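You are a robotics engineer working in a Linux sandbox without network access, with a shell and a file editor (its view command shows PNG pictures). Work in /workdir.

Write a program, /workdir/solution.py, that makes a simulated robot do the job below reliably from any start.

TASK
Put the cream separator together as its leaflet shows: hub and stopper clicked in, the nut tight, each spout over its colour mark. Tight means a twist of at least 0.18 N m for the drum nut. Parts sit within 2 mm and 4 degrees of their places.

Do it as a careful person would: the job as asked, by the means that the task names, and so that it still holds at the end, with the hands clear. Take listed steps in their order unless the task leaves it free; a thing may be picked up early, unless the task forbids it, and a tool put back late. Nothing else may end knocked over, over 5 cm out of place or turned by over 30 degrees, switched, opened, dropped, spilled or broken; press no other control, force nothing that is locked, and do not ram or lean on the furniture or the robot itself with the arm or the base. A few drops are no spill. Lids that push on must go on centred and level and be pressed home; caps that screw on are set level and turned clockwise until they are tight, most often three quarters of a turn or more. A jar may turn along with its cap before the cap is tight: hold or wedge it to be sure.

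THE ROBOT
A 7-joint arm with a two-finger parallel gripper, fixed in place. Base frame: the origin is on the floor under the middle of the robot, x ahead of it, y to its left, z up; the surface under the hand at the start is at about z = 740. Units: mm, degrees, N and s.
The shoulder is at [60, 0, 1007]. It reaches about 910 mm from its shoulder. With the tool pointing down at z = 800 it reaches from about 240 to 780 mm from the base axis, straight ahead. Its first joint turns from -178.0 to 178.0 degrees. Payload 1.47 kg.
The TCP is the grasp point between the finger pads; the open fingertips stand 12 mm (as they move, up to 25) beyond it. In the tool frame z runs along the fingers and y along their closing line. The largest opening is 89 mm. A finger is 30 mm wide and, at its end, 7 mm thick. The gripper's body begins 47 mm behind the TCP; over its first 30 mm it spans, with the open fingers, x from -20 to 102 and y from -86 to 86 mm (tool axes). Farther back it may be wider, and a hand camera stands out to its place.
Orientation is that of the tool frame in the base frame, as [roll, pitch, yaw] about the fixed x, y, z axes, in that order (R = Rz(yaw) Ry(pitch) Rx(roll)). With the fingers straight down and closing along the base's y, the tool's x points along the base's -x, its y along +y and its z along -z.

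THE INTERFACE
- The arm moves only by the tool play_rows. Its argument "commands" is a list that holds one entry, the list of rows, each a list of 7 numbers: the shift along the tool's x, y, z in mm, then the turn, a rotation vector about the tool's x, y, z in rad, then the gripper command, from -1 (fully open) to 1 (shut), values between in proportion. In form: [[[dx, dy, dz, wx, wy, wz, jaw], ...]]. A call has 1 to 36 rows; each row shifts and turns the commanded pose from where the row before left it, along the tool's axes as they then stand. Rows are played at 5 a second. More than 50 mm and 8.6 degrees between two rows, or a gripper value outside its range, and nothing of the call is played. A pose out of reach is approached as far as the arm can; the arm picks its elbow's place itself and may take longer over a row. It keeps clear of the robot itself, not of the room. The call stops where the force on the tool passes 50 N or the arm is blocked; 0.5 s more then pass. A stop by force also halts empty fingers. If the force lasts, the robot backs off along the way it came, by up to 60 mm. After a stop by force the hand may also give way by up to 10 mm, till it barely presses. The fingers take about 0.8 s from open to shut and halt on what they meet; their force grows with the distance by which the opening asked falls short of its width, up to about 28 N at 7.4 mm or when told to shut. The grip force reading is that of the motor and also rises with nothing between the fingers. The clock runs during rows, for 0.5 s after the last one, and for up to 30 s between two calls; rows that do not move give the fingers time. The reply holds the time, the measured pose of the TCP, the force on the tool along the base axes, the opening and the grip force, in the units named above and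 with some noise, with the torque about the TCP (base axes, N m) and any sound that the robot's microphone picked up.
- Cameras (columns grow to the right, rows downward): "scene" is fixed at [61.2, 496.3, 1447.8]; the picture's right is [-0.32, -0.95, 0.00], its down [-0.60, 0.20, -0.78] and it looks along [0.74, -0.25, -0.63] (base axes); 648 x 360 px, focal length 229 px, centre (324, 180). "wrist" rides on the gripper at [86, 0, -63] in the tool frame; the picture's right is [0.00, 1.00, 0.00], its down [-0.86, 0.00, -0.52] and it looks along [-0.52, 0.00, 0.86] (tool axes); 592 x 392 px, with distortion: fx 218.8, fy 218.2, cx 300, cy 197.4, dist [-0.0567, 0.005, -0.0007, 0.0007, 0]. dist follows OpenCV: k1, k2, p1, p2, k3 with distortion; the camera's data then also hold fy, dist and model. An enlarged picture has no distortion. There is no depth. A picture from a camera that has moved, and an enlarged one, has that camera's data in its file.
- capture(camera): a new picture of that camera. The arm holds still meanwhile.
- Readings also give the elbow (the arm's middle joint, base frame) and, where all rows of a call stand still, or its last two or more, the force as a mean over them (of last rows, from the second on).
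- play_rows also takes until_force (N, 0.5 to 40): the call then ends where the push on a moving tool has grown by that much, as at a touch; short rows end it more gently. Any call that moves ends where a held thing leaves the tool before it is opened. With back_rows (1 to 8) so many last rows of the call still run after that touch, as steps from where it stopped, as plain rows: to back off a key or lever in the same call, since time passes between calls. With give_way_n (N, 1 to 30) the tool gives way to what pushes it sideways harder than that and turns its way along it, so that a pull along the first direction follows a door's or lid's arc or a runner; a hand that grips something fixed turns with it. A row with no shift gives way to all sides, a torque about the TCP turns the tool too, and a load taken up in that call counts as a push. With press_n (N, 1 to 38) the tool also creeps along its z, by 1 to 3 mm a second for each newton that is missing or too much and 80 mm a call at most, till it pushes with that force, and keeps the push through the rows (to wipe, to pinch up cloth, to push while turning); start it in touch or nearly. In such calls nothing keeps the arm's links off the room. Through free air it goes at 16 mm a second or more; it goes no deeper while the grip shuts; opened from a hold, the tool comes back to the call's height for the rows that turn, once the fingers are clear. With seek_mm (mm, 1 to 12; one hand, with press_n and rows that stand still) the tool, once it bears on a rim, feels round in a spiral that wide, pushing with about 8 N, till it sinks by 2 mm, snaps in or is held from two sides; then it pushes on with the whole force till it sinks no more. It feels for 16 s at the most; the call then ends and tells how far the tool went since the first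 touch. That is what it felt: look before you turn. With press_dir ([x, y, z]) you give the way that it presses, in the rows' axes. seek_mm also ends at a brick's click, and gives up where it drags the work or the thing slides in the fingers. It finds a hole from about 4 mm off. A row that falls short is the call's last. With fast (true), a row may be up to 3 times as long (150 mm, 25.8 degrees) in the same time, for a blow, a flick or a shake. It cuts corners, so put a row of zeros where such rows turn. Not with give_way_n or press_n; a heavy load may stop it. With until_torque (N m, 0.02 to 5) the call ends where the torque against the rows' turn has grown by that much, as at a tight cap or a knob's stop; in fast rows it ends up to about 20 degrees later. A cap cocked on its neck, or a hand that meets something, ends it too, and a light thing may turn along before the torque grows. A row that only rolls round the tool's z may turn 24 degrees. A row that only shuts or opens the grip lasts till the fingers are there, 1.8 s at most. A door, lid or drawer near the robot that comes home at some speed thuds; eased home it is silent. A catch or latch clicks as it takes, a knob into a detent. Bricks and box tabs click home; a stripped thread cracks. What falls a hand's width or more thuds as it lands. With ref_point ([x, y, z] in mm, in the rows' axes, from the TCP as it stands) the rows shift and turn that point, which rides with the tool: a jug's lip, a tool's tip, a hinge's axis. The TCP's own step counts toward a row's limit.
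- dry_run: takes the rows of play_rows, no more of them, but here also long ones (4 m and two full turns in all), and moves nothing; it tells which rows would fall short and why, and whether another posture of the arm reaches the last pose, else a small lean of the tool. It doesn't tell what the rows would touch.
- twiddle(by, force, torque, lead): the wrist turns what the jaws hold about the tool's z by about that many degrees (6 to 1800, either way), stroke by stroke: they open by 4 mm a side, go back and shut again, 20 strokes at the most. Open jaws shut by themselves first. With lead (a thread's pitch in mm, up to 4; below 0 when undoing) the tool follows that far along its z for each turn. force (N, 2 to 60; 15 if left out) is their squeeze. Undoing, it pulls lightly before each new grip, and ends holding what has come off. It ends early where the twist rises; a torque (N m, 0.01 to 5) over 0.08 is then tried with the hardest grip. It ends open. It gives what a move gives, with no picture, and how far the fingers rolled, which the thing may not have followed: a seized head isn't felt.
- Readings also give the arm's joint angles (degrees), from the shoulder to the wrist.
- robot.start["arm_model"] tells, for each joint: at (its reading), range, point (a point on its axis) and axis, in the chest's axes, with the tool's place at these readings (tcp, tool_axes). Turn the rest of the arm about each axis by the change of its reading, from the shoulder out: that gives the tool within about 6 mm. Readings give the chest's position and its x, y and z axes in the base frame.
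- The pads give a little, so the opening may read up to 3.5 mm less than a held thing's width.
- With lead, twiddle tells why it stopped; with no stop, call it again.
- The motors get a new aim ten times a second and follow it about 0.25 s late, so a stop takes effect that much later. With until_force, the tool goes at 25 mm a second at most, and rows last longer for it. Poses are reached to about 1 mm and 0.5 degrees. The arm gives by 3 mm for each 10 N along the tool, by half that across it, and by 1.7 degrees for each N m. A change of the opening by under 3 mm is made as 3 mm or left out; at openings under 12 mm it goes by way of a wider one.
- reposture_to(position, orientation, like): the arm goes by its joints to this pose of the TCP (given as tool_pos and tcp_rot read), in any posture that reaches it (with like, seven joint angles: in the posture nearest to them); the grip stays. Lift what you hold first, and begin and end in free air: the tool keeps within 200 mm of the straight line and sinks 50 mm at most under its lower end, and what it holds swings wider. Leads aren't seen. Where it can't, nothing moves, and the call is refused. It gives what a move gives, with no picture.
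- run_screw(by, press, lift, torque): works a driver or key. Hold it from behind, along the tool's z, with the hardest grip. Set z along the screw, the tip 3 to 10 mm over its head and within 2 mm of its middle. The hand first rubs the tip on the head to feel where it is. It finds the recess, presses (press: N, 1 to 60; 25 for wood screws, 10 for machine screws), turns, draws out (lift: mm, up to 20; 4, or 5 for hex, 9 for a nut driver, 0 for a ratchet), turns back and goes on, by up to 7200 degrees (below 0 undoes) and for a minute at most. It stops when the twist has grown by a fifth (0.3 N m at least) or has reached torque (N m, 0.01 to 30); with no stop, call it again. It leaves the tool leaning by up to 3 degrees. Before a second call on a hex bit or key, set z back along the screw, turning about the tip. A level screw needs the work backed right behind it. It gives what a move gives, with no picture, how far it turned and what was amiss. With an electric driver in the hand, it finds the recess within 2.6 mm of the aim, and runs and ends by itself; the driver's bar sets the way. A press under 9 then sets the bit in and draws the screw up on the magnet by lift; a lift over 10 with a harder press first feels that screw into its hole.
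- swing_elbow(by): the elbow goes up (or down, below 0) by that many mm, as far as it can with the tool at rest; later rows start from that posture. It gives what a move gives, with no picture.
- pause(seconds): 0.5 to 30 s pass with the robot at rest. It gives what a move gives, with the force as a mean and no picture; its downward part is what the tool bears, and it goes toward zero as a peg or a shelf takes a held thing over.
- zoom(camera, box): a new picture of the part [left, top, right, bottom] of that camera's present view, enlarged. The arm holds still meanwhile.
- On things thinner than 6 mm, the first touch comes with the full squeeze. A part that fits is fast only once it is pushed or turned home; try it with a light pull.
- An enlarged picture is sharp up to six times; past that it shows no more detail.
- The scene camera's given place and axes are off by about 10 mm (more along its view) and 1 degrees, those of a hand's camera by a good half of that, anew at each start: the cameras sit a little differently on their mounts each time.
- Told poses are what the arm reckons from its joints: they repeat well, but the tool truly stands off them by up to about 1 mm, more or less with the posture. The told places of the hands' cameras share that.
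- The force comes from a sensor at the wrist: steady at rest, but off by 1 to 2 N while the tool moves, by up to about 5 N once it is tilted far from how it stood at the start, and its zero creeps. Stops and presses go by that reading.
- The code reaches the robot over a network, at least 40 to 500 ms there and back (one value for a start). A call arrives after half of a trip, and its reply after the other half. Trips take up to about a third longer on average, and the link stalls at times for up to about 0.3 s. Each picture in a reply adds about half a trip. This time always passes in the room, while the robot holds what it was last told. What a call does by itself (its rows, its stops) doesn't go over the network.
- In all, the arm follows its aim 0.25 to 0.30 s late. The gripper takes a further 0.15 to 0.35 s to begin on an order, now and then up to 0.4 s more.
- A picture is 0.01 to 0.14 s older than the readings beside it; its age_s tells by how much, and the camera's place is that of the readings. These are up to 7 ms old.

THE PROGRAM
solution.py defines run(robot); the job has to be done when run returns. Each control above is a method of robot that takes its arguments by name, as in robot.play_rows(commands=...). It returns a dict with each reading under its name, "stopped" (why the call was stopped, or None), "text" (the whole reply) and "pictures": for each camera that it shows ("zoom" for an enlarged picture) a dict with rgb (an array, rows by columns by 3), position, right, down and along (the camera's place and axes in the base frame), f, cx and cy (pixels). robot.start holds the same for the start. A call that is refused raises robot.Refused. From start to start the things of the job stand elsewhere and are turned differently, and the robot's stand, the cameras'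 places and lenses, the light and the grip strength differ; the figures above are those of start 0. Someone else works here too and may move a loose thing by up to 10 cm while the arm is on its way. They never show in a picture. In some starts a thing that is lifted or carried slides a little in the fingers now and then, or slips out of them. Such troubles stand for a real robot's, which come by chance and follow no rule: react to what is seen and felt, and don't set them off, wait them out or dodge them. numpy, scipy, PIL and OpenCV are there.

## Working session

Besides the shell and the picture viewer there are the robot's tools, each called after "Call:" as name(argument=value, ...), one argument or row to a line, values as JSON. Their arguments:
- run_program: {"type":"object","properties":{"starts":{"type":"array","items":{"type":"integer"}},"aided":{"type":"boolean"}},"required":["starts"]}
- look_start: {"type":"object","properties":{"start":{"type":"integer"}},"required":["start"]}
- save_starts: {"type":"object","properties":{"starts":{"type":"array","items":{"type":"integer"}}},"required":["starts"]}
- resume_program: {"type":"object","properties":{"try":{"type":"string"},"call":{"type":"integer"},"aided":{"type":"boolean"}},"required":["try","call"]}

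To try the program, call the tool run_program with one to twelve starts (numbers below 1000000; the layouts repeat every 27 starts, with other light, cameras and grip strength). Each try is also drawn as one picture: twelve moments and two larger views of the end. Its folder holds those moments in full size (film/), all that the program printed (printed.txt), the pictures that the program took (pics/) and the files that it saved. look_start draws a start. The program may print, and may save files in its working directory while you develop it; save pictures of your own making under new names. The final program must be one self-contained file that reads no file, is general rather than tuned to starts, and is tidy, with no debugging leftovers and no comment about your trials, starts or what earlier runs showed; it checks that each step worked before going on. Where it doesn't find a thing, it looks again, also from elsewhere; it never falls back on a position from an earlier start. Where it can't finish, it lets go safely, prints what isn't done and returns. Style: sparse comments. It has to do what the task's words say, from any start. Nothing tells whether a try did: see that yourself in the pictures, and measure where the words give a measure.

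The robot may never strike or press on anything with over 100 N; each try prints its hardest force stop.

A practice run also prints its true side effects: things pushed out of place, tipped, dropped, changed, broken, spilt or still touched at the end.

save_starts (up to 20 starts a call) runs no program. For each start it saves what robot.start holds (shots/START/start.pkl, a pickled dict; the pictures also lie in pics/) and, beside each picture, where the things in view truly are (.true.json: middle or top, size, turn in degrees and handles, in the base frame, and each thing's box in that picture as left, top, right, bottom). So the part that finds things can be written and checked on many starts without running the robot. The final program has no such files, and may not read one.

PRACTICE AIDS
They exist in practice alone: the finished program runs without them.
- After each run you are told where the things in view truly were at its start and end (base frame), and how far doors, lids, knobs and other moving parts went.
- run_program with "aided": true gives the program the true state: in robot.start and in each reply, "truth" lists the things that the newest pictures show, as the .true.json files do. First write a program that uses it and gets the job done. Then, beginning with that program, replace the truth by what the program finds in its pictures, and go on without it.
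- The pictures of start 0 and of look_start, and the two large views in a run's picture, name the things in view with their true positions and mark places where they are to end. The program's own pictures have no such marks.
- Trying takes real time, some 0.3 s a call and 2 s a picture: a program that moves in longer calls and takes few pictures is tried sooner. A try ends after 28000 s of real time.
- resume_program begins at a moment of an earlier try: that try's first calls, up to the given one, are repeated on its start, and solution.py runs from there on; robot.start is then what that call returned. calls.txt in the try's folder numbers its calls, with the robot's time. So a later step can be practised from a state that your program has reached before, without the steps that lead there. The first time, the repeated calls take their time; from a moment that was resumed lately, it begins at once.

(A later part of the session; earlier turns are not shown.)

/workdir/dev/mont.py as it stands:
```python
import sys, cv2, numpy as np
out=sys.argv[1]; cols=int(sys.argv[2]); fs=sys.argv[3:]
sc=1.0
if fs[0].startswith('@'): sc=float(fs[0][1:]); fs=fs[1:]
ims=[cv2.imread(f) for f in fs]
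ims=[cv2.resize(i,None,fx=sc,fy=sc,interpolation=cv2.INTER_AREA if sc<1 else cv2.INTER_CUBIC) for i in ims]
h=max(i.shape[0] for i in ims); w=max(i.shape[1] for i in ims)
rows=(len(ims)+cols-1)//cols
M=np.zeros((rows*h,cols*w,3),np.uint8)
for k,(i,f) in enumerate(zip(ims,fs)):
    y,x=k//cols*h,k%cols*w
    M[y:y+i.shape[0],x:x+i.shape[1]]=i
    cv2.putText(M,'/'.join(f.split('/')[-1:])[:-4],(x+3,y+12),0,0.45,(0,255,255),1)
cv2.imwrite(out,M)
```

```bash
cd /workdir && cat src/f_arm.py && cat src/h_worker.py
```

```text
# ---------------------------------------------------------------- the arm

FULLY_OPEN = 88.8


class Kinematics:
    """The arm's joints, for telling beforehand which poses it reaches."""

    def __init__(self, start):
        model = start['arm_model']
        self.rest, self.limits = np.radians(model['at']), np.radians(model['range'])
        self.points, self.axes = np.array(model['point']) + start['chest position'], unit(model['axis'])
        self.tool = reported_pose(start)
        self.cross = np.cross(np.eye(3)[None], self.axes[:, None])
        self.shoulder = self.points[0]

    def forward(self, q):
        R, t = np.tile(np.eye(3), (len(q), 1, 1)), np.zeros((len(q), 3))
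        points, axes = [], []
        for point, axis, K, a in zip(self.points, self.axes, self.cross, (q - self.rest).T[..., None, None]):
            points.append(R @ point + t)
            axes.append(R @ axis)
            R = R @ (np.eye(3) + np.sin(a) * K + (1 - np.cos(a)) * (K @ K))
            t = points[-1] - R @ point
        return R @ self.tool.p + t, R @ self.tool.R, np.stack(points, 1), np.stack(axes, 1)

    def solve(self, p, R, q=None):
        """Joint angles for the poses, elbow up, and how ill each suits the arm (inf: out of reach)."""
        p, R = np.reshape(p, (-1, 3)), np.reshape(R, (-1, 3, 3))
        fresh = q is None
        if fresh:
            q = np.tile(np.radians([0., 10, 0, 100, 0, 80, 0]), (len(p), 1))
            q[:, 0] = np.radians(bearing(p - 240 * R[:, :, 2] - self.shoulder))
            q[:, 6] = q[:, 0] - np.arctan2(R[:, 1, 0] + R[:, 0, 1], R[:, 0, 0] - R[:, 1, 1])
        q, free = np.array(q, float).reshape(-1, 7), [0, 1, 3, 4, 5, 6]
        for _ in range(24):
            now, axes_now, points, axes = self.forward(q)
            error = np.c_[p - now, 250 * rotvec(R @ axes_now.transpose(0, 2, 1))]
            J = np.concatenate([np.cross(axes, now[:, None] - points), 250 * axes], 2)[:, free]
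            step = np.linalg.solve(J @ J.transpose(0, 2, 1) + 100 * np.eye(6), J @ error[..., None])[..., 0]
            q[:, free] += step * np.minimum(1, .4 / (np.abs(step).max(1, keepdims=True) + 1e-9))
            q[:, :6] = np.clip(q[:, :6], *self.limits[:6].T)
        if fresh:
            q[:, 6] = np.radians(wrap(np.degrees(q[:, 6])))
        a = np.degrees(q)
        strain = sum(np.maximum(x, 0) ** 2 for x in (
            (np.abs(a[:, 6]) - 135) / 22, (a[:, 3] - 128) / 14, (35 - a[:, 3]) / 15, (np.abs(a[:, 4]) - 70) / 30,
            (22 - a[:, 5]) / 12, (a[:, 5] - 125) / 20, (190 - norm((points[:, 4] - self.shoulder)[:, :2])) / 50))
        return q, np.where((norm(error) < 1) & (np.abs(a[:, 6]) < 168), strain, np.inf)

    def reach(self, poses):
        return self.solve([pose.p for pose in poses], [pose.R for pose in poses])

    def links(self, q):
        return self.forward(q[None])[2][0]


class Arm:
    def __init__(self, robot):
        self.robot = robot
        self.kinematics = Kinematics(robot.start)
        self.jaw, self.clicks, self.offset = -1., 0, Pose()
        self.note(robot.start)

    def note(self, reply):
        pose, self.opening = reported_pose(reply), reply['grip_width']
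        self.aim = self.pose = Pose(pose.p + self.offset.p, self.offset.R @ pose.R)
        self.joints = np.radians(reply['joint angles'])
        self.force = np.array(reply.get('mean force', reply['wrist_force']), float)
        self.twist = reply['wrist_torque'][2]
        self.stopped = reply['stopped']
        self.clicks += any(line.startswith('heard') and ('snap' in line or 'click' in line)
                           for line in reply['text'].splitlines())

    def rows(self, poses, step, degrees=8.):
        rows, here = [], self.aim
        for pose in poses:
            twist = rotvec(here.R.T @ pose.R)
            count = int(max(norm(pose.p - here.p) / step, np.degrees(norm(twist)) / degrees)) + 1
            for i in range(count):
                shift = (pose.p - here.p) @ here.R @ spin(twist * i / count) / count
                rows.append([*shift, *twist / count, self.jaw])
            here = pose
        return rows

    def play(self, rows, **options):
        """Plays the rows; tells whether they ran to their end."""
        for i in range(0, len(rows), 36):
            part, aim = np.array(rows[i:i + 36], float), self.aim
            self.note(self.robot.play_rows(commands=[part.tolist()], **options))
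            if self.stopped:
                break
            for row in part:
                aim = aim * Pose(row[:3], spin(row[3:6]))
            # Rows go on from the commanded pose, which the measured one only scatters about.
            off, twist = self.pose.p - aim.p, rotvec(self.pose.R @ aim.R.T)
            if norm(off) < 2.2 and np.degrees(norm(twist)) < 1:
                share = .3 * (np.abs(part[:, :3]).sum() > 2)
                self.aim = Pose(aim.p + share * off, spin(share * twist) @ aim.R)
        return not self.stopped

    def move(self, *poses, step=20.):
        return self.play(self.rows(poses, step))

    def shift(self, d):
        return self.move(self.aim.shifted(d), step=10.)

    def trim(self, pose):
        """The joints scatter a little at each move: steps on until they happen to stand very near the pose."""
        for _ in range(12):
            off = pose.p - self.pose.p
            if norm(off[:2]) < .35 and abs(off[2]) < .8:
                break
            self.play([[*(.5 * off @ self.pose.R), 0, 0, 0, self.jaw]])

    def ease_off(self, direction, slowly, then):
        """Moves along a direction, slowly at first."""
        near, far = (self.aim.shifted(direction * d) for d in (slowly, then))
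        self.play(self.rows([near], slowly / 4) + self.rows([far], 10.))

    def feel(self, *poses, force=3., step=2.):
        """Moves slowly until the tool meets something; tells whether it did."""
        return not self.play(self.rows(poses, step, 2.), until_force=force)

    def rest(self, rows=1, **options):
        self.play([[0, 0, 0, 0, 0, 0, self.jaw]] * rows, **options)

    def grip(self, opening):
        self.jaw = float(np.clip(1 - 2 * opening / FULLY_OPEN, -1, 1))
        for _ in range(3):
            self.rest()
            if not self.stopped:
                break

    def jump(self, pose, joints):
        angles = Rotation.from_matrix(pose.R).as_euler('xyz', degrees=True)
        try:
            self.note(self.robot.reposture_to(
                position=pose.p.tolist(), orientation=angles.tolist(), like=np.degrees(joints).tolist()))
        except self.robot.Refused:
            return False
        return not self.stopped


# ---------------------------------------------------------------- moving about and looking

class Mishap(Exception):
    """Something is not as it was taken to be; the step can be tried again."""


class Stuck(Exception):
    """The job can't go on."""


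def slant(toward, degrees):
    """A direction that points down, tipped toward a bearing."""
    return heading(toward) * np.sin(np.radians(degrees)) - UP * np.cos(np.radians(degrees))


def around(centre, reach, height=0.):
    return centre + np.vstack([heading(np.arange(0, 360, 30.)) * reach + UP * z for z in (0, height)])


class Worker:
    def __init__(self, robot):
        self.robot, self.arm, self.camera = robot, Arm(robot), Camera(robot.start)
        self.kinematics = self.arm.kinematics
        self.scene = Scene(self.kinematics.shoulder)
        self.held, self.grip, self.shots, self.last_seen = None, None, [], {}

    def azimuth(self, point):
        return bearing(point - self.scene.shoulder)

    def effort(self, poses, *others):
        """Joint angles for the poses and what it costs to get there, and to the poses beside them."""
        q, cost = self.kinematics.reach(poses)
        cost = cost + np.abs(q - self.arm.joints) @ [.5, .2, 0, .2, .3, .3, .35]
        for beside in others:
            cost += .5 * self.kinematics.solve([b.p for b in beside], [b.R for b in beside], q)[1]
        return q, cost

    def choose(self, poses, costs=0., least=20., ample=45., opening=None):
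        room = Room(self.scene)
        q, effort = self.effort(poses)
        best, _ = cheapest(costs + effort, lambda i: crowding(min(room.gaps(
            poses[i], opening or self.arm.opening, self.held, self.kinematics.links(q[i]))), least, ample))
        if best is None:
            raise Mishap('there is no room for the hand')
        return poses[best]

    def open_to(self, opening):
        """Sets the empty fingers' opening, rising first to where they meet nothing."""
        arm, room = self.arm, Room(self.scene)
        widths = np.linspace(arm.opening, opening, 5)[1:]
        rise = next((z for z in range(0, 120, 15) if all(room.gaps(arm.pose.shifted(UP * z), w)[0] > 1 for w in widths)), 0)
        if rise:
            arm.shift(UP * rise)
        arm.grip(opening)

    def check_hold(self):
        if self.held and self.arm.opening < .45 * self.grip.width:
            shape, self.held = self.held.shape, None
            back = (self.last_seen[shape] - self.arm.pose.p) * [1, 1, 0]
            self.last_seen[shape] = self.arm.pose.p + unit(back) * min(norm(back), 80)
            raise Mishap(f'the {shape.name} slipped out of the fingers')

    def route(self, goal):
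        """A way to the goal on which the joints turn evenly, raised where it passes over things."""
        arm, room = self.arm, Room(self.scene)
        end = self.kinematics.reach([goal])[0][0]
        count = int(max(norm(goal.p - arm.pose.p) / 25, np.abs(end - arm.joints)[4:].max() / .13,
                        abs(wrap(self.azimuth(goal.p) - self.azimuth(arm.pose.p))) / 3)) + 2
        t = np.linspace(0, 1, count)[:, None]
        q = arm.joints + t * (end - arm.joints)
        p, R, links, _ = self.kinematics.forward(q)
        sag = np.linspace(arm.pose.p[2], goal.p[2], count) - p[:, 2]
        p += ((1 - t) * (arm.pose.p - p[0]) + t * (goal.p - p[-1])) * [1, 1, 0] + UP * sag[:, None]
        R[0], R[-1] = arm.pose.R, goal.R

        def gap(i, lift=0):
            return min(room.gaps(Pose(p[i] + UP * lift, R[i]), arm.opening, self.held, links[i] + UP * (sag[i] + lift)))

        way = np.r_[0, np.cumsum(norm(np.diff(p, axis=0)) + 100 * norm(np.diff(R[..., 0], axis=0)))]
        need = np.minimum(np.minimum(gap(0) + .3 * way, gap(-1) + .3 * (way[-1] - way)), 26) - 1
        lifts = np.array([next((lift for lift in range(0, 330, 15) if gap(i, lift) >= need[i]), 0) for i in range(count)])
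        last = gap(-1)
        z = np.pad(np.where(lifts > 0, p[:, 2] + lifts, 0), 1)
        z = np.maximum(p[:, 2], np.max([z[:-2], z[1:-1], z[2:]], 0))
        p[:, 2] = np.minimum(np.maximum.accumulate(z), np.maximum.accumulate(z[::-1])[::-1])
        for _ in range(5):
            far = ~np.isfinite(self.kinematics.solve(p, R, q)[1]) & (norm((p - self.scene.shoulder)[:, :2]) > 550)
            if not far.any():
                break
            p[far] -= 10 * heading(self.azimuth(p[far]))
        return [Pose(*pose) for pose in zip(p, R)] + [goal], end, last

    def travel(self, goal):
        arm = self.arm
        for attempt in range(4):
            path, joints, gap = self.route(goal)
            path.reverse()
            slow = 1
            while gap < 35 and slow < len(path) and norm(path[slow].p - goal.p) < 35 - gap:
                slow += 1
            if gap >= 35:
                arm.move(*path[::-1], step=36.)
            elif arm.move(*path[:slow - 1:-1], step=36.):
                arm.feel(*path[slow - 1::-1], force=8., step=5.)
            self.check_hold()
            off = max(norm(arm.pose.p - goal.p), 2 * angle(arm.pose.R.T, goal.R.T).max())
            if off < 3:
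                return
            if arm.stopped and 'force' in arm.stopped:
                arm.shift(UP * 30)
                raise Mishap('the hand met something on its way')
            if attempt and arm.shift(UP * 80):
                arm.jump(goal.shifted(UP * 80), joints)
        raise Mishap('the arm does not get there')

    def photo(self, points=None):
        height, width = self.camera.picture['rgb'].shape[:2]
        box = [0, 0, width, height] if points is None else self.camera.box(self.arm.pose, points)
        view = View(self.robot.zoom(camera='wrist', box=box)['pictures']['zoom'], self.camera, self.arm.opening)
        self.shots.append((self.arm.pose, view.told))
        return view

    def in_sight(self, tool, points):
        """The share of the points that the camera would see from that pose of the tool."""
        eye, load = tool * self.camera.mount, tool * self.held.pose
        x, y, z = eye.local(points).T
        hidden = boxes_block(hand_boxes(self.arm.opening)[:13], tool.local(points), self.camera.mount.p)
        hidden |= self.held.shape.blocks(load.local(points), load.local(eye.p))
        return np.mean((np.abs(x) < 1.1 * z) & (np.abs(y) < .8 * z) & ~hidden)

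    def look(self, points, along, distance=270., aim=(0, -.2), yaw=None):
        """Brings the camera to see the points along about that direction, and takes a picture."""
        target, poses, costs = (points.min(0) + points.max(0)) / 2, [], []
        while self.held and aim[1] > -.65 and not self.in_sight(Pose(), self.camera.mount([[0, 300 * aim[1] + 60, 300]])):
            aim = 0, aim[1] - .15
        for turned, pitch, more in product(range(0, 360, 15), range(-30, 70, 10), (0, 50, 110)):
            R = tool_down(turned, pitch)
            eye = Pose(R=R) * self.camera.mount
            ray = eye.R @ unit([*aim, 1])
            poses.append(Pose(target - (distance + more) * ray - eye.p, R))
            costs.append((angle(ray, along) / 8) ** 2 + more / 20 + (0 if yaw is None else (wrap(turned - yaw) / 20) ** 2))
            for shape, pose in self.scene.tower[::4]:
                if norm((pose.p - target)[:2]) > 90:
                    line = np.linspace(target, target - distance * ray, 12)
                    costs[-1] += 3 * np.any((norm((line - pose.p)[:, :2]) < 90) & (line[:, 2] < pose.p[2] + shape.height))
        if not self.held and self.arm.jaw > -1:
            self.open_to(FULLY_OPEN)
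        self.travel(self.choose(poses, np.array(costs), 35., 60.))
        return self.photo(points)

    def scan(self, spots, sides=(-70, 70), reach=125.):
        views = []
        for side in sides:
            views += [self.look(around(spot, reach, 30), slant(self.azimuth(spot) + side, 20)) for spot in spots]
            spots = spots[::-1]
        return views

    def sweep(self, azimuths, height):
        """Wide pictures of the table, looking out from the robot."""
        views = []
        for azimuth in sorted(azimuths, key=lambda azimuth: abs(azimuth - self.azimuth(self.arm.pose.p))):
            pose = Pose(at_height(self.scene.shoulder, height) + 450 * heading(azimuth), tool_down(azimuth, 36))
            if self.arm.jump(pose, self.kinematics.reach([pose])[0][0]):
                views.append(self.photo())
        return views

    def get_bearings(self):
        """Finds the boards and the housing, and on the housing the camera's true place."""
        scene, views = self.scene, []
        grid, overview = level_grid(at_height(scene.shoulder, MAT), 800), SceneView(self.robot.start, self.camera)
        green = grid[colour_share('green', [overview], grid, 9) > .5]
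        middle = self.azimuth(np.vstack([green, self.arm.pose.p]).mean(0))
        for spread, height in (24, 1030), (12, 1075), (32, 1060):
            views += self.sweep([middle - spread, middle, middle + spread], height)
            views += self.sweep([self.azimuth(board.p) for board in find_boards(views, scene.shoulder)], height + 20)
            boards = find_boards(views, scene.shoulder)
            if boards:
                grid = level_grid(at_height((boards[0].p + boards[1].p) / 2, TABLE + 4), 400, 6.)
                found = [thing for view in views for thing in detect([HOUSING], [view], grid)]
                if found:
                    break
        else:
            raise Stuck('the boards and the housing were not found')
        scene.lay_out(boards, views)
        self.align_camera(max(found, key=lambda thing: thing.score * thing.views[0].scale(thing.middle)).pose.p)
        self.arm.offset = self.camera.register(self.shots)
        self.arm.rest()
        scene.lay_out(find_boards(views, scene.shoulder) or boards, views)

    def align_camera(self, spot):
        stations = [(-130, 15, 230, (.45, -.3)), (-80, 25, 200, (-.5, -.25)), (-30, 20, 300, (.7, -.45)),
                    (10, -10, 190, (0, -.1)), (50, 25, 290, (-.7, -.4)), (95, 5, 210, (0, -.45)), (140, 20, 240, (.3, -.1))]
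        sightings = []
        for _ in range(4):
            for yaw, tip, distance, aim in stations:
                yaw += self.azimuth(spot)
                view = self.look(around(at_height(spot, TABLE), 100, 100), slant(yaw + 180, tip), distance, aim, yaw)
                for shape, pose in detect([HOUSING], [view], level_grid(at_height(spot, TABLE + 4), 130)):
                    thing = judge(shape, Pose(pose(shape.middle) - shape.middle), [view], slack=(20, 20, 20, 1))
                    sightings.append((view, view.pose.local(thing.pose((0, 0, 90)))))
                    spot = thing.pose.p
            stations.reverse()
            if len(sightings) >= 6:
                spot, errors = calibrate(self.camera, sightings[-9:])
                far = [view for (view, _), error in zip(sightings[-9:], errors) if error < 1.5]
                if len(far) > .8 * len(errors) and self.align_closely(spot, far):
                    return
        raise Stuck('the housing could not be measured')

    def align_closely(self, spot, far):
        """Adds views from as near as the work is done; tells whether the housing stood still for them."""
        near = []
        for yaw in (-135, -45, 45, 135)[::1 if self.arm.joints[6] > 0 else -1]:
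            self.travel(Pose(spot + UP * 130, tool_down(self.azimuth(spot) + yaw)))
            near.append(self.photo(around(spot + UP * 90, 62)))
        self.scene.base = Pose(refine_camera(self.camera, far + near, spot))
        return all(judge(HOUSING, self.scene.base, [view], (), 1., (.2, .2, .2, .1)).score > .25 for view in near)

    def survey(self, shapes, sides=(-70, 70), lost=()):
        """Looks over the whole table for the shapes; takes what it finds as the loose things."""
        scene = self.scene
        left, right = scene.boards
        spots = [left((x, y, 0)) for x, y in ((-105, -100), (-105, 115), (105, -100), (105, 115))]
        spots += [(left((0, 150, 0)) + right((0, 150, 0))) / 2]
        spots += [right((x, y, 0)) for x, y in ((-95, 110), (-95, -95), (105, 110), (105, -95))]
        views = self.scan(spots, sides)
        scene.boards = find_boards(views, scene.shoulder) or scene.boards
        self.place_tower(views_of(scene.tower[0], views), 8.)
        scene.loose = []
        grid = level_grid(at_height((left.p + right.p) / 2, TABLE + 6), 620)
        scene.loose = detect(shapes, views, grid, scene.others(), lost, scene.on_table(grid))
        scene.unknown_top = None
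        scene.place_boards(views)
        return views

    def search(self, shapes, spot, sides):
        """Looks around a spot for the shapes, and adds what it finds to the loose things."""
        spot = at_height(spot, TABLE + 6)
        grid, views = level_grid(spot, 200), self.scan([spot], sides, 140.)
        found = detect(shapes, views, grid, self.scene.others(), shapes, self.scene.on_table(grid))
        self.scene.loose += found
        return found

    def search_tower(self, shape, height):
        """Looks for a part that hangs on the tower or lies in it; it can't be lower on the axis than its seat."""
        scene, things = self.scene, []
        points = around(scene.base.p + UP * 70, 50 + shape.radius, scene.top - 70 + shape.height)
        views = [self.look(points, slant(self.azimuth(scene.base.p) + side, 25), 230.) for side in (125, -125)]
        self.place_tower(views)
        for level in np.arange(scene.top, scene.ring[1].p[2] + scene.ring[0].height - 40, -20):
            grid = level_grid(scene.base.p + UP * level, 48)
            for guess in guesses(shape, views, grid, {0, 25, 50, *shape.rests, *shape.falls}, 3):
                things.append(settle(guess, views, scene.others(), ()))
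        return [thing for thing in things if thing.score > .48 and not scene.under_seat(thing, height)]

    def place_tower(self, views, reach=3., others=()):
        """Brings the tower's place up to date; tells whether it showed there."""
        scene = self.scene
        starts = [scene.base] + [scene.base.shifted(heading(a) * reach) for a in range(0, 360, 90) if reach > 3]
        slack = (10, 10, .02, .01, .01) if reach > 3 else (.6, .6, .03, .01, .01)
        pose, share = max((fit(scene.showing, start, views, 3., slack, [*scene.loose, *others]) for start in starts),
                          key=lambda result: result[1])
        if share > .25:
            scene.base = Pose(at_height(pose.p, scene.base.p[2]))
        return share > .25

    def gauge(self, turned=180):
        """Measures the tower's parts across two lines of sight, as that is where a picture is most exact."""
        scene = self.scene
        for _ in range(3):
            toward = self.azimuth(scene.base.p) + turned
            sides = sorted((toward - 45, toward + 45), key=lambda side: heading(side) @ self.arm.pose.p)
            views = [self.look(around(scene.base.p, 85, scene.top), slant(side, 38), 200 + scene.top / 2) for side in sides]
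            if self.place_tower(views) and self.place_parts(views) and self.place_parts(views):
                return views
            self.find_tower()
        raise Stuck('the housing could not be measured')

    def as_shown(self, view):
        """The tower's place in one picture, which is off by a little and differently in each posture of the arm."""
        scene = self.scene
        across = unit(np.cross(UP, view.pose.p - scene.base.p))
        fits = [fit(scene.showing, scene.base.shifted(d * across), [view], 2.5, (2, 2, .02, .01, .01), scene.loose)
                for d in (0, -2.5, 2.5)]
        return Pose(max(fits, key=lambda result: result[1])[0].p)

    def place_parts(self, views):
        scene, things, moves = self.scene, self.scene.others(), []
        across = np.array([unit(np.cross(UP, view.pose.p - scene.base.p)) for view in views])
        shifts = [self.as_shown(view).p - scene.base.p for view in views]
        for thing in things[len(scene.loose):]:
            others = [other for other in things if other is not thing]
            fits = [judge(thing.shape, thing.pose.shifted(shift), [view], others, 2.5, (2, 2, .02, .01))
                    for view, shift in zip(views, shifts)]
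            seen = np.sum([found.pose.p - thing.pose.p for found in fits] * across, 1)
            sure = min(found.score for found in fits) > .17
            moves.append(np.linalg.solve(across.T @ across + .02 * np.eye(3), seen @ across) if sure else None)
        if moves[0] is None:
            return False
        scene.base = scene.base.shifted(moves[0])
        for (shape, place), move in zip(scene.showing, moves):
            if shape in ROAMING and move is not None:
                place.p += move - moves[0]
        return True

    def find_tower(self):
        """Looks for the housing afresh, with all that is on it."""
        scene = self.scene
        spot, top = scene.base.p, scene.top
        for side in (180, 90, -90, 0):
            view = self.look(around(spot, 170, top), slant(self.azimuth(spot) + side, 15), 330.)
            shape, place = max(scene.showing, key=lambda part: (part[0].radius > 50, part[1].p[2]))
            for guess in guesses(shape, [view], level_grid(spot + place.p + UP * 4, 150), (0,), 3):
                scene.base = Pose(at_height(guess.middle, spot[2]), scene.base.R)
                if self.place_tower([view], 8.):
                    return
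            scene.base = Pose(spot, scene.base.R)
        raise Stuck('the housing is no longer to be found')
```

```bash
cd /workdir && cd runs/063_start26 && ls | grep -E '^o(4[4-9]|5[0-4])' && python3 /workdir/dev/mont.py /tmp/m.png 3 o446_see_long_necked_disc.jpg o453_tower.jpg o455_tower.jpg o473_tower.jpg o495_tower.jpg o497_tower.jpg; cd /workdir; dev/lg 063_start26 497 600 | cut -c1-200 | head -50
```

```text
o440_tower.jpg
o442_inspect_long_necked_disc.jpg
o442_tower.jpg
o446_see_long_necked_disc.jpg
o453_tower.jpg
o455_tower.jpg
o473_tower.jpg
o488_see_hood.jpg
o495_tower.jpg
o497_tower.jpg
o515_tower.jpg
o517_tower.jpg
o541_tower.jpg
o543_tower.jpg
[497] held 0.73 shift [0.0,0.0,-0.0] turn 0.0 err [-1.0,1.7,-1.2] tilt 0.1/0
[497] tower True 0.34 [369.8,321.2,738.9] err [-1.2,0.2,-1.0] tilt 0.0/0
[512] lowered False [[-0.6,1.9,19.6],[0.4,-0.9,20.2],[0.0,1.3,19.5],[-0.7,0.5,19.3],[0.7,0.3,19.3]] F [0.3,-0.1,-1.0] w 61.5
[515] held 0.62 shift [-1.7,-0.1,-0.0] turn 6.5 err [-0.9,2.0,-0.6] tilt 6.4/6
[515] tower True 0.33 [370.0,321.3,738.9] err [-1.0,0.3,-1.0] tilt 0.0/0
[517] held 0.69 shift [-0.2,-0.1,0.1] turn 0.2 err [-0.5,1.6,-0.9] tilt 0.2/0
[517] tower True 0.32 [369.8,321.3,738.9] err [-1.2,0.3,-1.0] tilt 0.0/0
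[538] lowered False [[0.5,-0.3,21.1],[0.5,-2.6,21.4],[0.2,2.8,20.5],[-1.3,-0.8,20.7],[1.6,1.6,20.1],[2.3,-0.2,20.3],[-1.9,0.2,19.8]] F [-0.3
[541] held 0.66 shift [-1.0,-0.1,0.2] turn 4.6 err [-0.3,1.7,-0.8] tilt 4.3/4
[541] tower True 0.32 [369.7,321.3,738.9] err [-1.3,0.3,-1.0] tilt 0.0/0
[543] held 0.69 shift [0.0,0.0,0.0] turn 0.1 err [-0.5,2.4,-1.4] tilt 0.2/1
[543] tower True 0.33 [369.8,321.5,738.9] err [-1.2,0.5,-1.0] tilt 0.0/0
[564] lowered False [[0.3,1.2,21.2],[1.2,-2.3,21.8],[-0.4,2.6,20.2],[-0.9,-0.9,20.3],[1.6,1.1,20.6],[2.5,-0.9,20.2],[-1.8,1.9,19.6]] F [-0.8
[567] held 0.74 shift [-0.6,-0.0,0.1] turn 4.4 err [-0.3,2.3,-0.4] tilt 4.3/4
[572] laid [327.6,468.8,828.6] tool tilt 20
[572] !! Trying again: the hood did not go on.
[572] plan hood cost 0.7 w 62 lean 4 tool tilt 4 [307.1,479.4,778.4]
[576] confirm hood moved 1.3 0.83 err [-0.5,1.2,-0.9] tilt 0.2/0
[580] gripped w 62.0 reach 15 short -0.3
[583] held 0.74 shift [-0.8,-0.1,0.2] turn 0.1 err [-0.9,1.9,-0.6] tilt 0.1/0
[583] tower True 0.36 [369.7,321.8,738.9] err [-1.3,0.8,-1.0] tilt 0.0/0
[585] held 0.77 shift [-0.0,-0.0,0.0] turn 0.1 err [-1.5,1.8,-1.5] tilt 0.2/0
[585] tower True 0.37 [369.7,321.5,738.9] err [-1.3,0.5,-1.0] tilt 0.0/0
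[600] lowered False [[-1.1,1.3,21.5],[1.4,-0.5,21.0],[-0.9,0.5,21.3],[-0.5,-0.5,21.0],[0.1,1.3,21.2]] F [0.1,-0.3,-0.6] w 62.0
```

View /tmp/m.png

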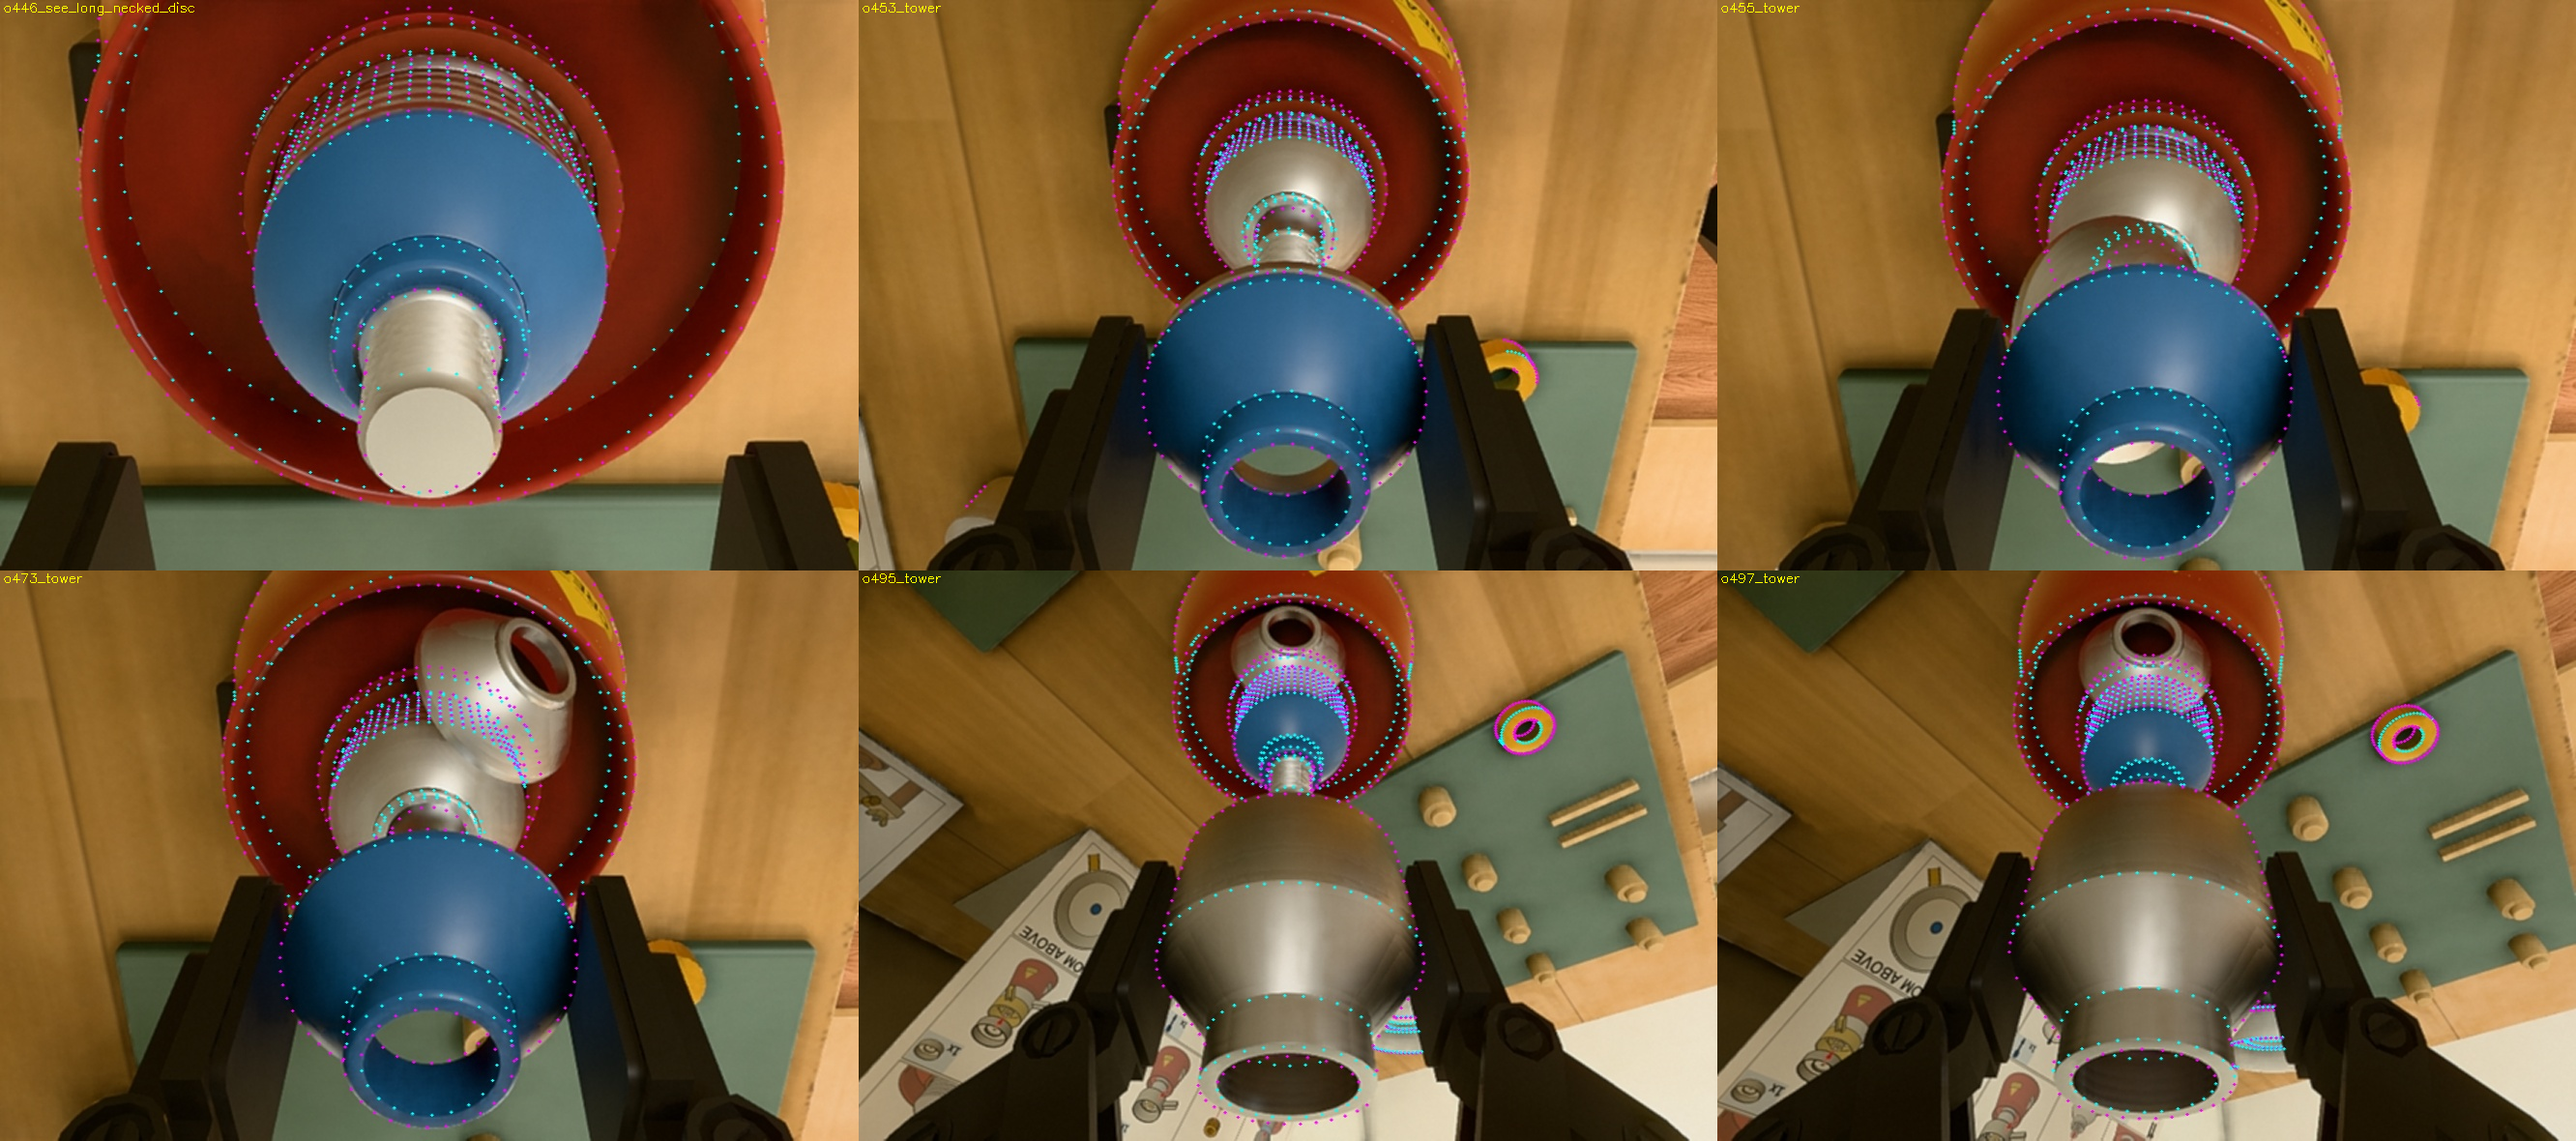

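```bash
cd /workdir && cat src/g_grips.py src/e_scene.py; grep -l "pop" runs/0[456]*/log.txt; cat dev/why.py dev/off.py
```

```text
# ---------------------------------------------------------------- ways to take a part

class Grip(NamedTuple):
    radius: float     # of the point between the pads
    height: float     # of that point over the part's base
    reaches: tuple    # how far the finger ends may go beyond that point
    width: float
    slack: float      # how much wider the fingers come in
    lean: float       # the most that the hand may lean about the closing line
    cost: float = 0.

    @property
    def opening(self):
        return self.width + self.slack

    @property
    def parting(self):
        """The opening at which the part is let go."""
        return 0. if self.slack < 0 else 14. if self.shallow and self.radius else self.width + 8

    def fits(self, opening):
        """Whether fingers that stand so far apart can be holding the part by this grip."""
        return abs(opening - self.width + .5) < (3.5 if self.width > 6 else 2.6)

    @property
    def shallow(self):
        """So low a rim that the fingers have to go right down to the surface."""
        return self.reaches[-1] <= 3


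RIM = Grip(0, 2, (6, 4, 2), 50, 8, 12)
RAISED_RIM = Grip(0, 1.4, (10, 8), 50, 10, 0, 2)
BORE = Grip(0, 0, (3.3,), 14, -14, 32)
GRIPS = {
    HUB: [Grip(0, 52, (14, 9, 6), 18, 16, 80), Grip(0, 68, (9,), 16, 16, 80, 1), Grip(0, 42, (9, 6), 18, 16, 80, 4)],
    GASKET: [Grip(26.7, 3, (3,), 8.8, 7.2, 0)],
    DISC: [RIM, RAISED_RIM, Grip(0, 2, (4, 2), 50, 8, 40, 8)],
    NECKED: [RIM, RAISED_RIM, Grip(0, 22, (3.5,), 24.6, 10, 20, 2)],
    HOOD: [Grip(0, 22, (15, 10), 62, 12, 40), Grip(0, 51, (5.5,), 35, 10, 20, 2)],
    NUT: [Grip(0, 9, (7, 5), 34, 10, 36)],
    SKIM: [Grip(55.2, 36, (20, 16, 12), 4.6, 16, 30)],
    CREAM: [Grip(55.2, 36, (20, 14), 4.6, 16, 30)],
    CHAMBER: [Grip(55.2, 26, (14,), 4.6, 16, 48)],
    FLOAT: [Grip(0, 12, (5,), 48, 10, 36)],
    BOWL: [Grip(0, 21, (9,), 21.6, 14, 16), Grip(77.8, 60, (11,), 4.5, 16, 36, 3)],
    STOPPER: [Grip(0, 60, (9, 6.5, 4.5), 22, 12, 72), Grip(0, 32, (6, 4), 10.4, 14, 0, 5)],
}


# An overturned part may first be set down at these tilts; a disc is rolled upright from there.
HALFWAY = {DISC: (30, 55, 68, 76), NECKED: (30, 55, 66, 76), HOOD: (90,), NUT: (90,), FLOAT: (90,)}


class Grasp(NamedTuple):
    grip: Grip
    tool: Pose        # in the part's frame
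    reach: float
    cost: float


def grasps(thing):
    """All the ways to take the thing as it lies."""
    up = thing.pose.R[2]
    upright, lying = up[2] > .6, abs(up[2]) <= .6
    if not lying:
        up = UP * np.sign(up[2])
    found = []
    for grip in GRIPS[thing.shape]:
        turns = range(0, 360 if grip.radius else 180, 15)
        if upright:
            leans = [lean for lean in range(-80, 81, 4) if abs(lean) <= grip.lean
                     and (abs(lean) < 10 or lean % 8 == 0 or abs(lean) > grip.lean - 4)]
        elif lying:
            turns = [bearing(up) + 90 + roll for roll in (0, -12, 12, -24, 24, -36, 36)]
            leans = [side * lean for lean in range(30, 151, 6) for side in (-1, 1)]
        else:
            leans = [side * lean for lean in range(112, 141, 4) for side in (-1, 1)]
        for yaw, lean, flip, reach in product(turns, leans, (0, 180), grip.reaches if upright or not grip.shallow else ()):
            R = tool_down(yaw - 90, lean) @ turn(UP, flip)
            slope = np.arctan2(-R[:, 0] @ up, -R[:, 2] @ up)
            if abs(slope) > np.radians(62 if lying else 69):
                continue
            overturn = (thing.shape in HALFWAY and not upright) * abs((-lean if flip else lean) - 12)
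            if overturn > 130:
                continue
            sine, cosine = max(abs(np.sin(slope)), 1e-6), np.cos(slope)
            side = np.clip(15 - reach * (1 - .6 * cosine) / sine, 0, 10)
            if grip.shallow:
                side = np.clip(15 - (reach - 1.7) / sine, 0, 13.5)
            depth = (reach - (15 - side) * sine) / cosine
            pad = np.array([np.sign(slope) * side, 0, finger_tip(grip.width) - depth])
            cost = grip.cost + (np.degrees(slope) / (.45 * grip.lean + 6 if upright else 40)) ** 2
            cost += overturn / 10 + 1.5 * grip.reaches.index(reach) + (abs(R[:, 1] @ up) / .3) ** 2
            cost += (reach < 3) * np.clip(1.5 * abs(lean) - 6, 0, 9)
            found.append(Grasp(grip, Pose(heading(yaw) * grip.radius + UP * grip.height - R @ pad, R), reach, cost))
    return found


def cheapest(costs, extra):
    """The index with the least sum of cost and extra(index), working out few extras; None if all are infinite."""
    best, least = None, np.inf
    for i in np.argsort(costs):
        if costs[i] >= least:
            break
        total = costs[i] + extra(i)
        if total < least:
            best, least = i, total
    return best, least


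def crowding(gap, least, ample):
    return np.inf if gap < least else 8 * max(1 - (gap - least) / (ample - least), 0) ** 2


# ---------------------------------------------------------------- what is where

class Scene:
    def __init__(self, shoulder):
        self.shoulder = shoulder
        self.boards, self.borders, self.screens, self.loose = [], [], [], []
        self.base, self.built = None, [(HOUSING, Pose())]
        self.unknown_top = TABLE + 105

    @property
    def tower(self):
        return [Thing(shape, self.base * place) for shape, place in self.built] if self.base else []

    @property
    def pegs(self):
        return [Thing(PEG, board * Pose(p)) for board in self.boards[:1] for p in PEGS]

    @property
    def showing(self):
        """The parts of the tower that are not shut in by others."""
        shapes = {shape for shape, _ in self.built}
        hidden = {GASKET, DISC, NECKED} if HOOD in shapes else set()
        hidden |= {HUB, HOOD, NUT} if CHAMBER in shapes else set()
        hidden |= {FLOAT} if BOWL in shapes else set()
        return [(shape, place) for shape, place in self.built if shape not in hidden]

    @property
    def ring(self):
        """The uppermost of the tower's wide parts."""
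        return [(shape, place) for shape, place in self.built if shape.radius > 50][-1]

    @property
    def top(self):
        return max(place.p[2] + shape.height for shape, place in self.built)

    def others(self, but=None):
        standing = [Thing(shape, self.base * place) for shape, place in self.showing] if self.base else []
        return [thing for thing in self.loose + standing if thing is not but]

    def under_seat(self, thing, height):
        """Whether the thing would be inside what is already built, up to that height."""
        d = thing.middle - self.base(thing.shape.middle + UP * height)
        return norm(d[:2]) < 15 and d[2] < -3

    def lay_out(self, boards, views):
        """Takes the boards' places and finds the leaflets behind them and the wall beside them."""
        self.boards = boards
        leaflet, wall = np.array([[(-330, 0, 0), (330, 200, 310)]]), np.array([[(-900, 0, 0), (900, 200, 900)]])
        self.borders = [find_border(board, 0, views) for board in boards] + [find_border(boards[1], -90, views)]
        self.screens = [(border * Pose(R=turn(X_AXIS, -25)), leaflet) for border in self.borders[:2]]
        self.screens.append((self.borders[2], wall))
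        self.screens.append((Pose(self.shoulder), np.array([[(-80, -80, -300), (80, 80, 120)]])))

    def place_boards(self, views):
        groups = [(BOARDS[0], Pose()), *((PEG, Pose(p)) for p in PEGS)], [(BOARDS[1], Pose())]
        for i, parts in enumerate(groups):
            pose, share = fit(parts, self.boards[i], views, 5., (6, 6, .02, .01, 2), self.others())
            if share > .2:
                self.boards[i] = pose

    def floors(self):
        table = np.array([[(-2000, -2000, 0), (2000, 2000, self.unknown_top or TABLE)]])
        return [(Pose(), table)] + [(pose, board.bars) for pose, board in zip(self.boards, BOARDS)]

    def on_table(self, points):
        left, right, side = (border.local(points) for border in self.borders)
        behind = np.where(np.abs(left[..., 0]) < np.abs(right[..., 0]), left[..., 1], right[..., 1]) > 10
        x, y, _ = np.moveaxis(self.boards[0].local(points), -1, 0)
        return ~behind & (side[..., 1] < 10) & (y > -230) & (x > -380)

    def level(self, points):
        """The height of the surface at each point."""
        level = np.full(points.shape[:-1], TABLE)
        for pose, board in zip(self.boards, BOARDS):
            p = pose.local(points)[..., :2]
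            for low, high in board.bars:
                level[np.all((p > low[:2]) & (p < high[:2]), -1)] = MAT + high[2]
        return level

    def free_places(self, shape, R):
        """Flat places where the shape has room in that orientation, each with how much."""
        left, right = self.boards
        spots = np.array([left((0, depth, 0)) * (1 - along) + right((0, depth, 0)) * along
                          for along, depth in product(np.linspace(-.2, 1.2, 41), range(-120, 181, 20))])
        foot = np.unique(np.round((shape.cloud - shape.middle) @ R.T * [1, 1, 0] / 8), axis=0) * 8
        under = spots[:, None] + foot + 5 * unit(foot)
        levels = self.level(under)
        flat = (np.ptp(levels, axis=1) == 0) & (left.local(under)[..., 1].min(1) > -150)
        taken = cKDTree(np.vstack([thing.cloud for thing in self.others() + self.pegs])[:, :2])
        free = np.minimum(taken.query(under[flat, :, :2], distance_upper_bound=45)[0].min(1), 45)
        return [(Pose(at_height(spot - R @ shape.middle, level - shape.lowest(R)), R), gap)
                for spot, level, gap in zip(spots[flat], levels[flat, 0], free) if gap > 6]


class Room:
    """Tells how far the hand, and what it holds, would keep from everything else."""

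    def __init__(self, scene, but=None):
        self.points = np.vstack([t.cloud for t in scene.others(but) + scene.pegs] + [np.zeros((0, 3))])
        self.floors, self.screens = scene.floors(), scene.screens

    @staticmethod
    def nearest(points, pose, boxes, far=60):
        p = pose.local(points)
        p = p[np.all((p > boxes[:, 0].min(0) - far) & (p < boxes[:, 1].max(0) + far), 1)]
        return box_distance(p, boxes).min(initial=far)

    def clearance(self, points, measure=height_over):
        return min(measure(pose.local(points), boxes).min() for pose, boxes in self.floors)

    def floor(self, tool, opening):
        """How far the finger ends would keep above the surfaces."""
        return self.clearance(tool(finger_ends(opening)))

    def grounded(self, thing, ray):
        """The thing's pose, moved along the line of sight so that it neither sinks into a surface nor hovers."""
        cloud = thing.cloud
        height = self.clearance(cloud, box_distance) + .5
        if height > 0 and len(self.points) and cKDTree(self.points).query(cloud)[0].min() < 5 + height:
            return thing.pose
        return thing.pose.shifted(-ray * (height - np.clip(height, -.5, .5)) * (abs(height) < 5) / max(ray[2], .5))

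    def gaps(self, tool, opening, held=None, links=None):
        """The gap to things and the gap to the surfaces beneath."""
        boxes = hand_boxes(opening)
        outline = tool(np.vstack([corners(boxes).reshape(-1, 3), finger_ends(opening)]))
        gap = self.nearest(self.points, tool, boxes)
        if held:
            outline = np.vstack([outline, (tool * held.pose)(held.shape.cloud[::3])])
            gap = min(gap, self.nearest(self.points, tool * held.pose, held.shape.bounds))
        if links is not None:
            forearm = np.vstack([np.linspace(links[3], links[5], 7), links[6]])
            tall = self.points[self.points[:, 2] > forearm[:, 2].min() - 130][::4]
            gap = min(gap, norm(tall[:, None] - forearm).min(initial=200) - 65, forearm[:, 2].min() - MAT - 65,
                      *(self.nearest(forearm, *screen, 130) - 60 for screen in self.screens[:3]))
        gap = min([gap] + [self.nearest(outline, *screen) - 3 for screen in self.screens])
        return gap, self.clearance(outline)
runs/061_start16/log.txt
runs/063_start26/log.txt
from off import *
def why(j,thing,top=6):
    ways,room,cloud=grasps(thing),Room(j.scene,thing),thing.cloud
    sunk=room.clearance(cloud,box_distance)
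    print(thing.shape.name,r1(thing.middle),'tilt %.0f az %.0f'%(thing.pose.tilt,wrap(bearing(thing.pose.axis)-j.azimuth(thing.middle))),'clear %.1f'%sunk,'near',[(o.shape.name,on) for o,on in j.in_the_way(thing)])
    sunk=max(sunk,-2)*(sunk<2.5)
    tools=[thing.pose*w.tool for w in ways]; q,costs=j.effort(tools,[t.shifted(UP*50) for t in tools],[t.shifted(-55*t.axis) for t in tools]); rows=[]
    for i,w in enumerate(ways):
        if not np.isfinite(costs[i]): continue
        g=w.grip; s=tools[i]; t=s.shifted(s.axis*(finger_tip(g.width)-finger_tip(g.opening))); L=j.kinematics.links(q[i])
        gap=room.gaps(t,g.opening,links=L)[0]; own=Room.nearest(cloud,t,hand_boxes(g.opening)); back=min(min(room.gaps(t.shifted(-d*t.axis),g.opening)) for d in (25,55))
        floor=min(room.floor(s,g.width),*(room.floor(t.shifted(-d*t.axis),g.opening) for d in (0,5,10,16))); own2=Room.nearest(cloud,s,hand_boxes(g.width)); gap2=room.gaps(s,g.width)[0]
        f=floor-sunk+(1.6 if g.shallow else .5)
        rows.append((min(gap,f,own-1,back,own2+2.5,gap2+2),'gap %.1f (no arm %.1f, shut %.1f) floor %.1f own %.1f/%.1f back %.1f lean %.0f tilt %.0f w %g h %g reach %g'%(gap,room.gaps(t,g.opening)[0],gap2,floor,own,own2,back,angle(w.tool.axis,-UP),angle(t.axis,-UP),g.width,g.height,w.reach)))
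    rows.sort(key=lambda r:-r[0]); print(len(ways),'ways',len(rows),'reachable',sum(r[0]>0 for r in rows),'free')
    for r in rows[:top]: print('  ',r[1])
def plans(j,only=None):
    for t in j.scene.loose:
        if only and t.shape not in only: continue
        h=dict(STEPS)[t.shape]; t0=time.time()
        if t.shape.has_chute: j.marks.setdefault(t.shape,(j.scene.base.p,j.azimuth(j.scene.base.p)+180+(45 if t.shape is CREAM else -45)))
        seats=[j.seat(t.shape,h)*Pose(R=turn(UP,y)) for y in range(0,360,360 if t.shape.has_chute else 20)]
        o=[]
        for s in (seats,()):
            w,c=j.plan(t,s); o.append('None' if w is None else '%.0f w%g lean %.0f reach %g'%(c,w.grip.width,angle(w.tool.axis,-UP),w.reach))
            if w is not None and c<12: break
        print('  ',t.shape.name,'tilt %.0f'%t.pose.tilt,' | '.join(o),'%.1fs'%(time.time()-t0))
import sys; sys.path.insert(0,'/workdir/dev')
from runlib import *
SHAPES={v.name:v for v in NAMES.values()}
class Fake:
    def __init__(s,st): s.start=st
def job(run,state='state0'):
    d=pickle.load(open(glob.glob(f'/workdir/runs/{run}*')[0]+f'/{state}.pkl','rb')); j=Job(Fake(d['start']))
    if 'told' in d: j.camera.told=Pose(*d['told'])
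    s=j.scene; j.camera.fix=Pose(*d['fix']); s.boards=[Pose(*b) for b in d['boards']]; s.borders=[Pose(*b) for b in d['borders']]; s.screens=[(Pose(*a),b) for a,b in d['screens']]
    s.base=Pose(*d['base']); s.built=[(SHAPES[a],Pose(*b)) for a,b in d['built']]; s.loose=[Thing(SHAPES[a],Pose(*b),c) for a,b,c in d['loose']]; s.unknown_top=None
    j.marks={SHAPES[k]:(v[0][0],v[1]) for k,v in d['marks'].items()}; j.steps=STEPS[len(s.built)-1:]
    put(j,Pose(at_height(s.base.p,1000),tool_down(j.azimuth(s.base.p)))); return j
def put(j,pose): j.arm.pose=j.arm.aim=pose; j.arm.joints=j.kinematics.reach([pose])[0][0]
def r1(x): return np.round(x,1).tolist()
```

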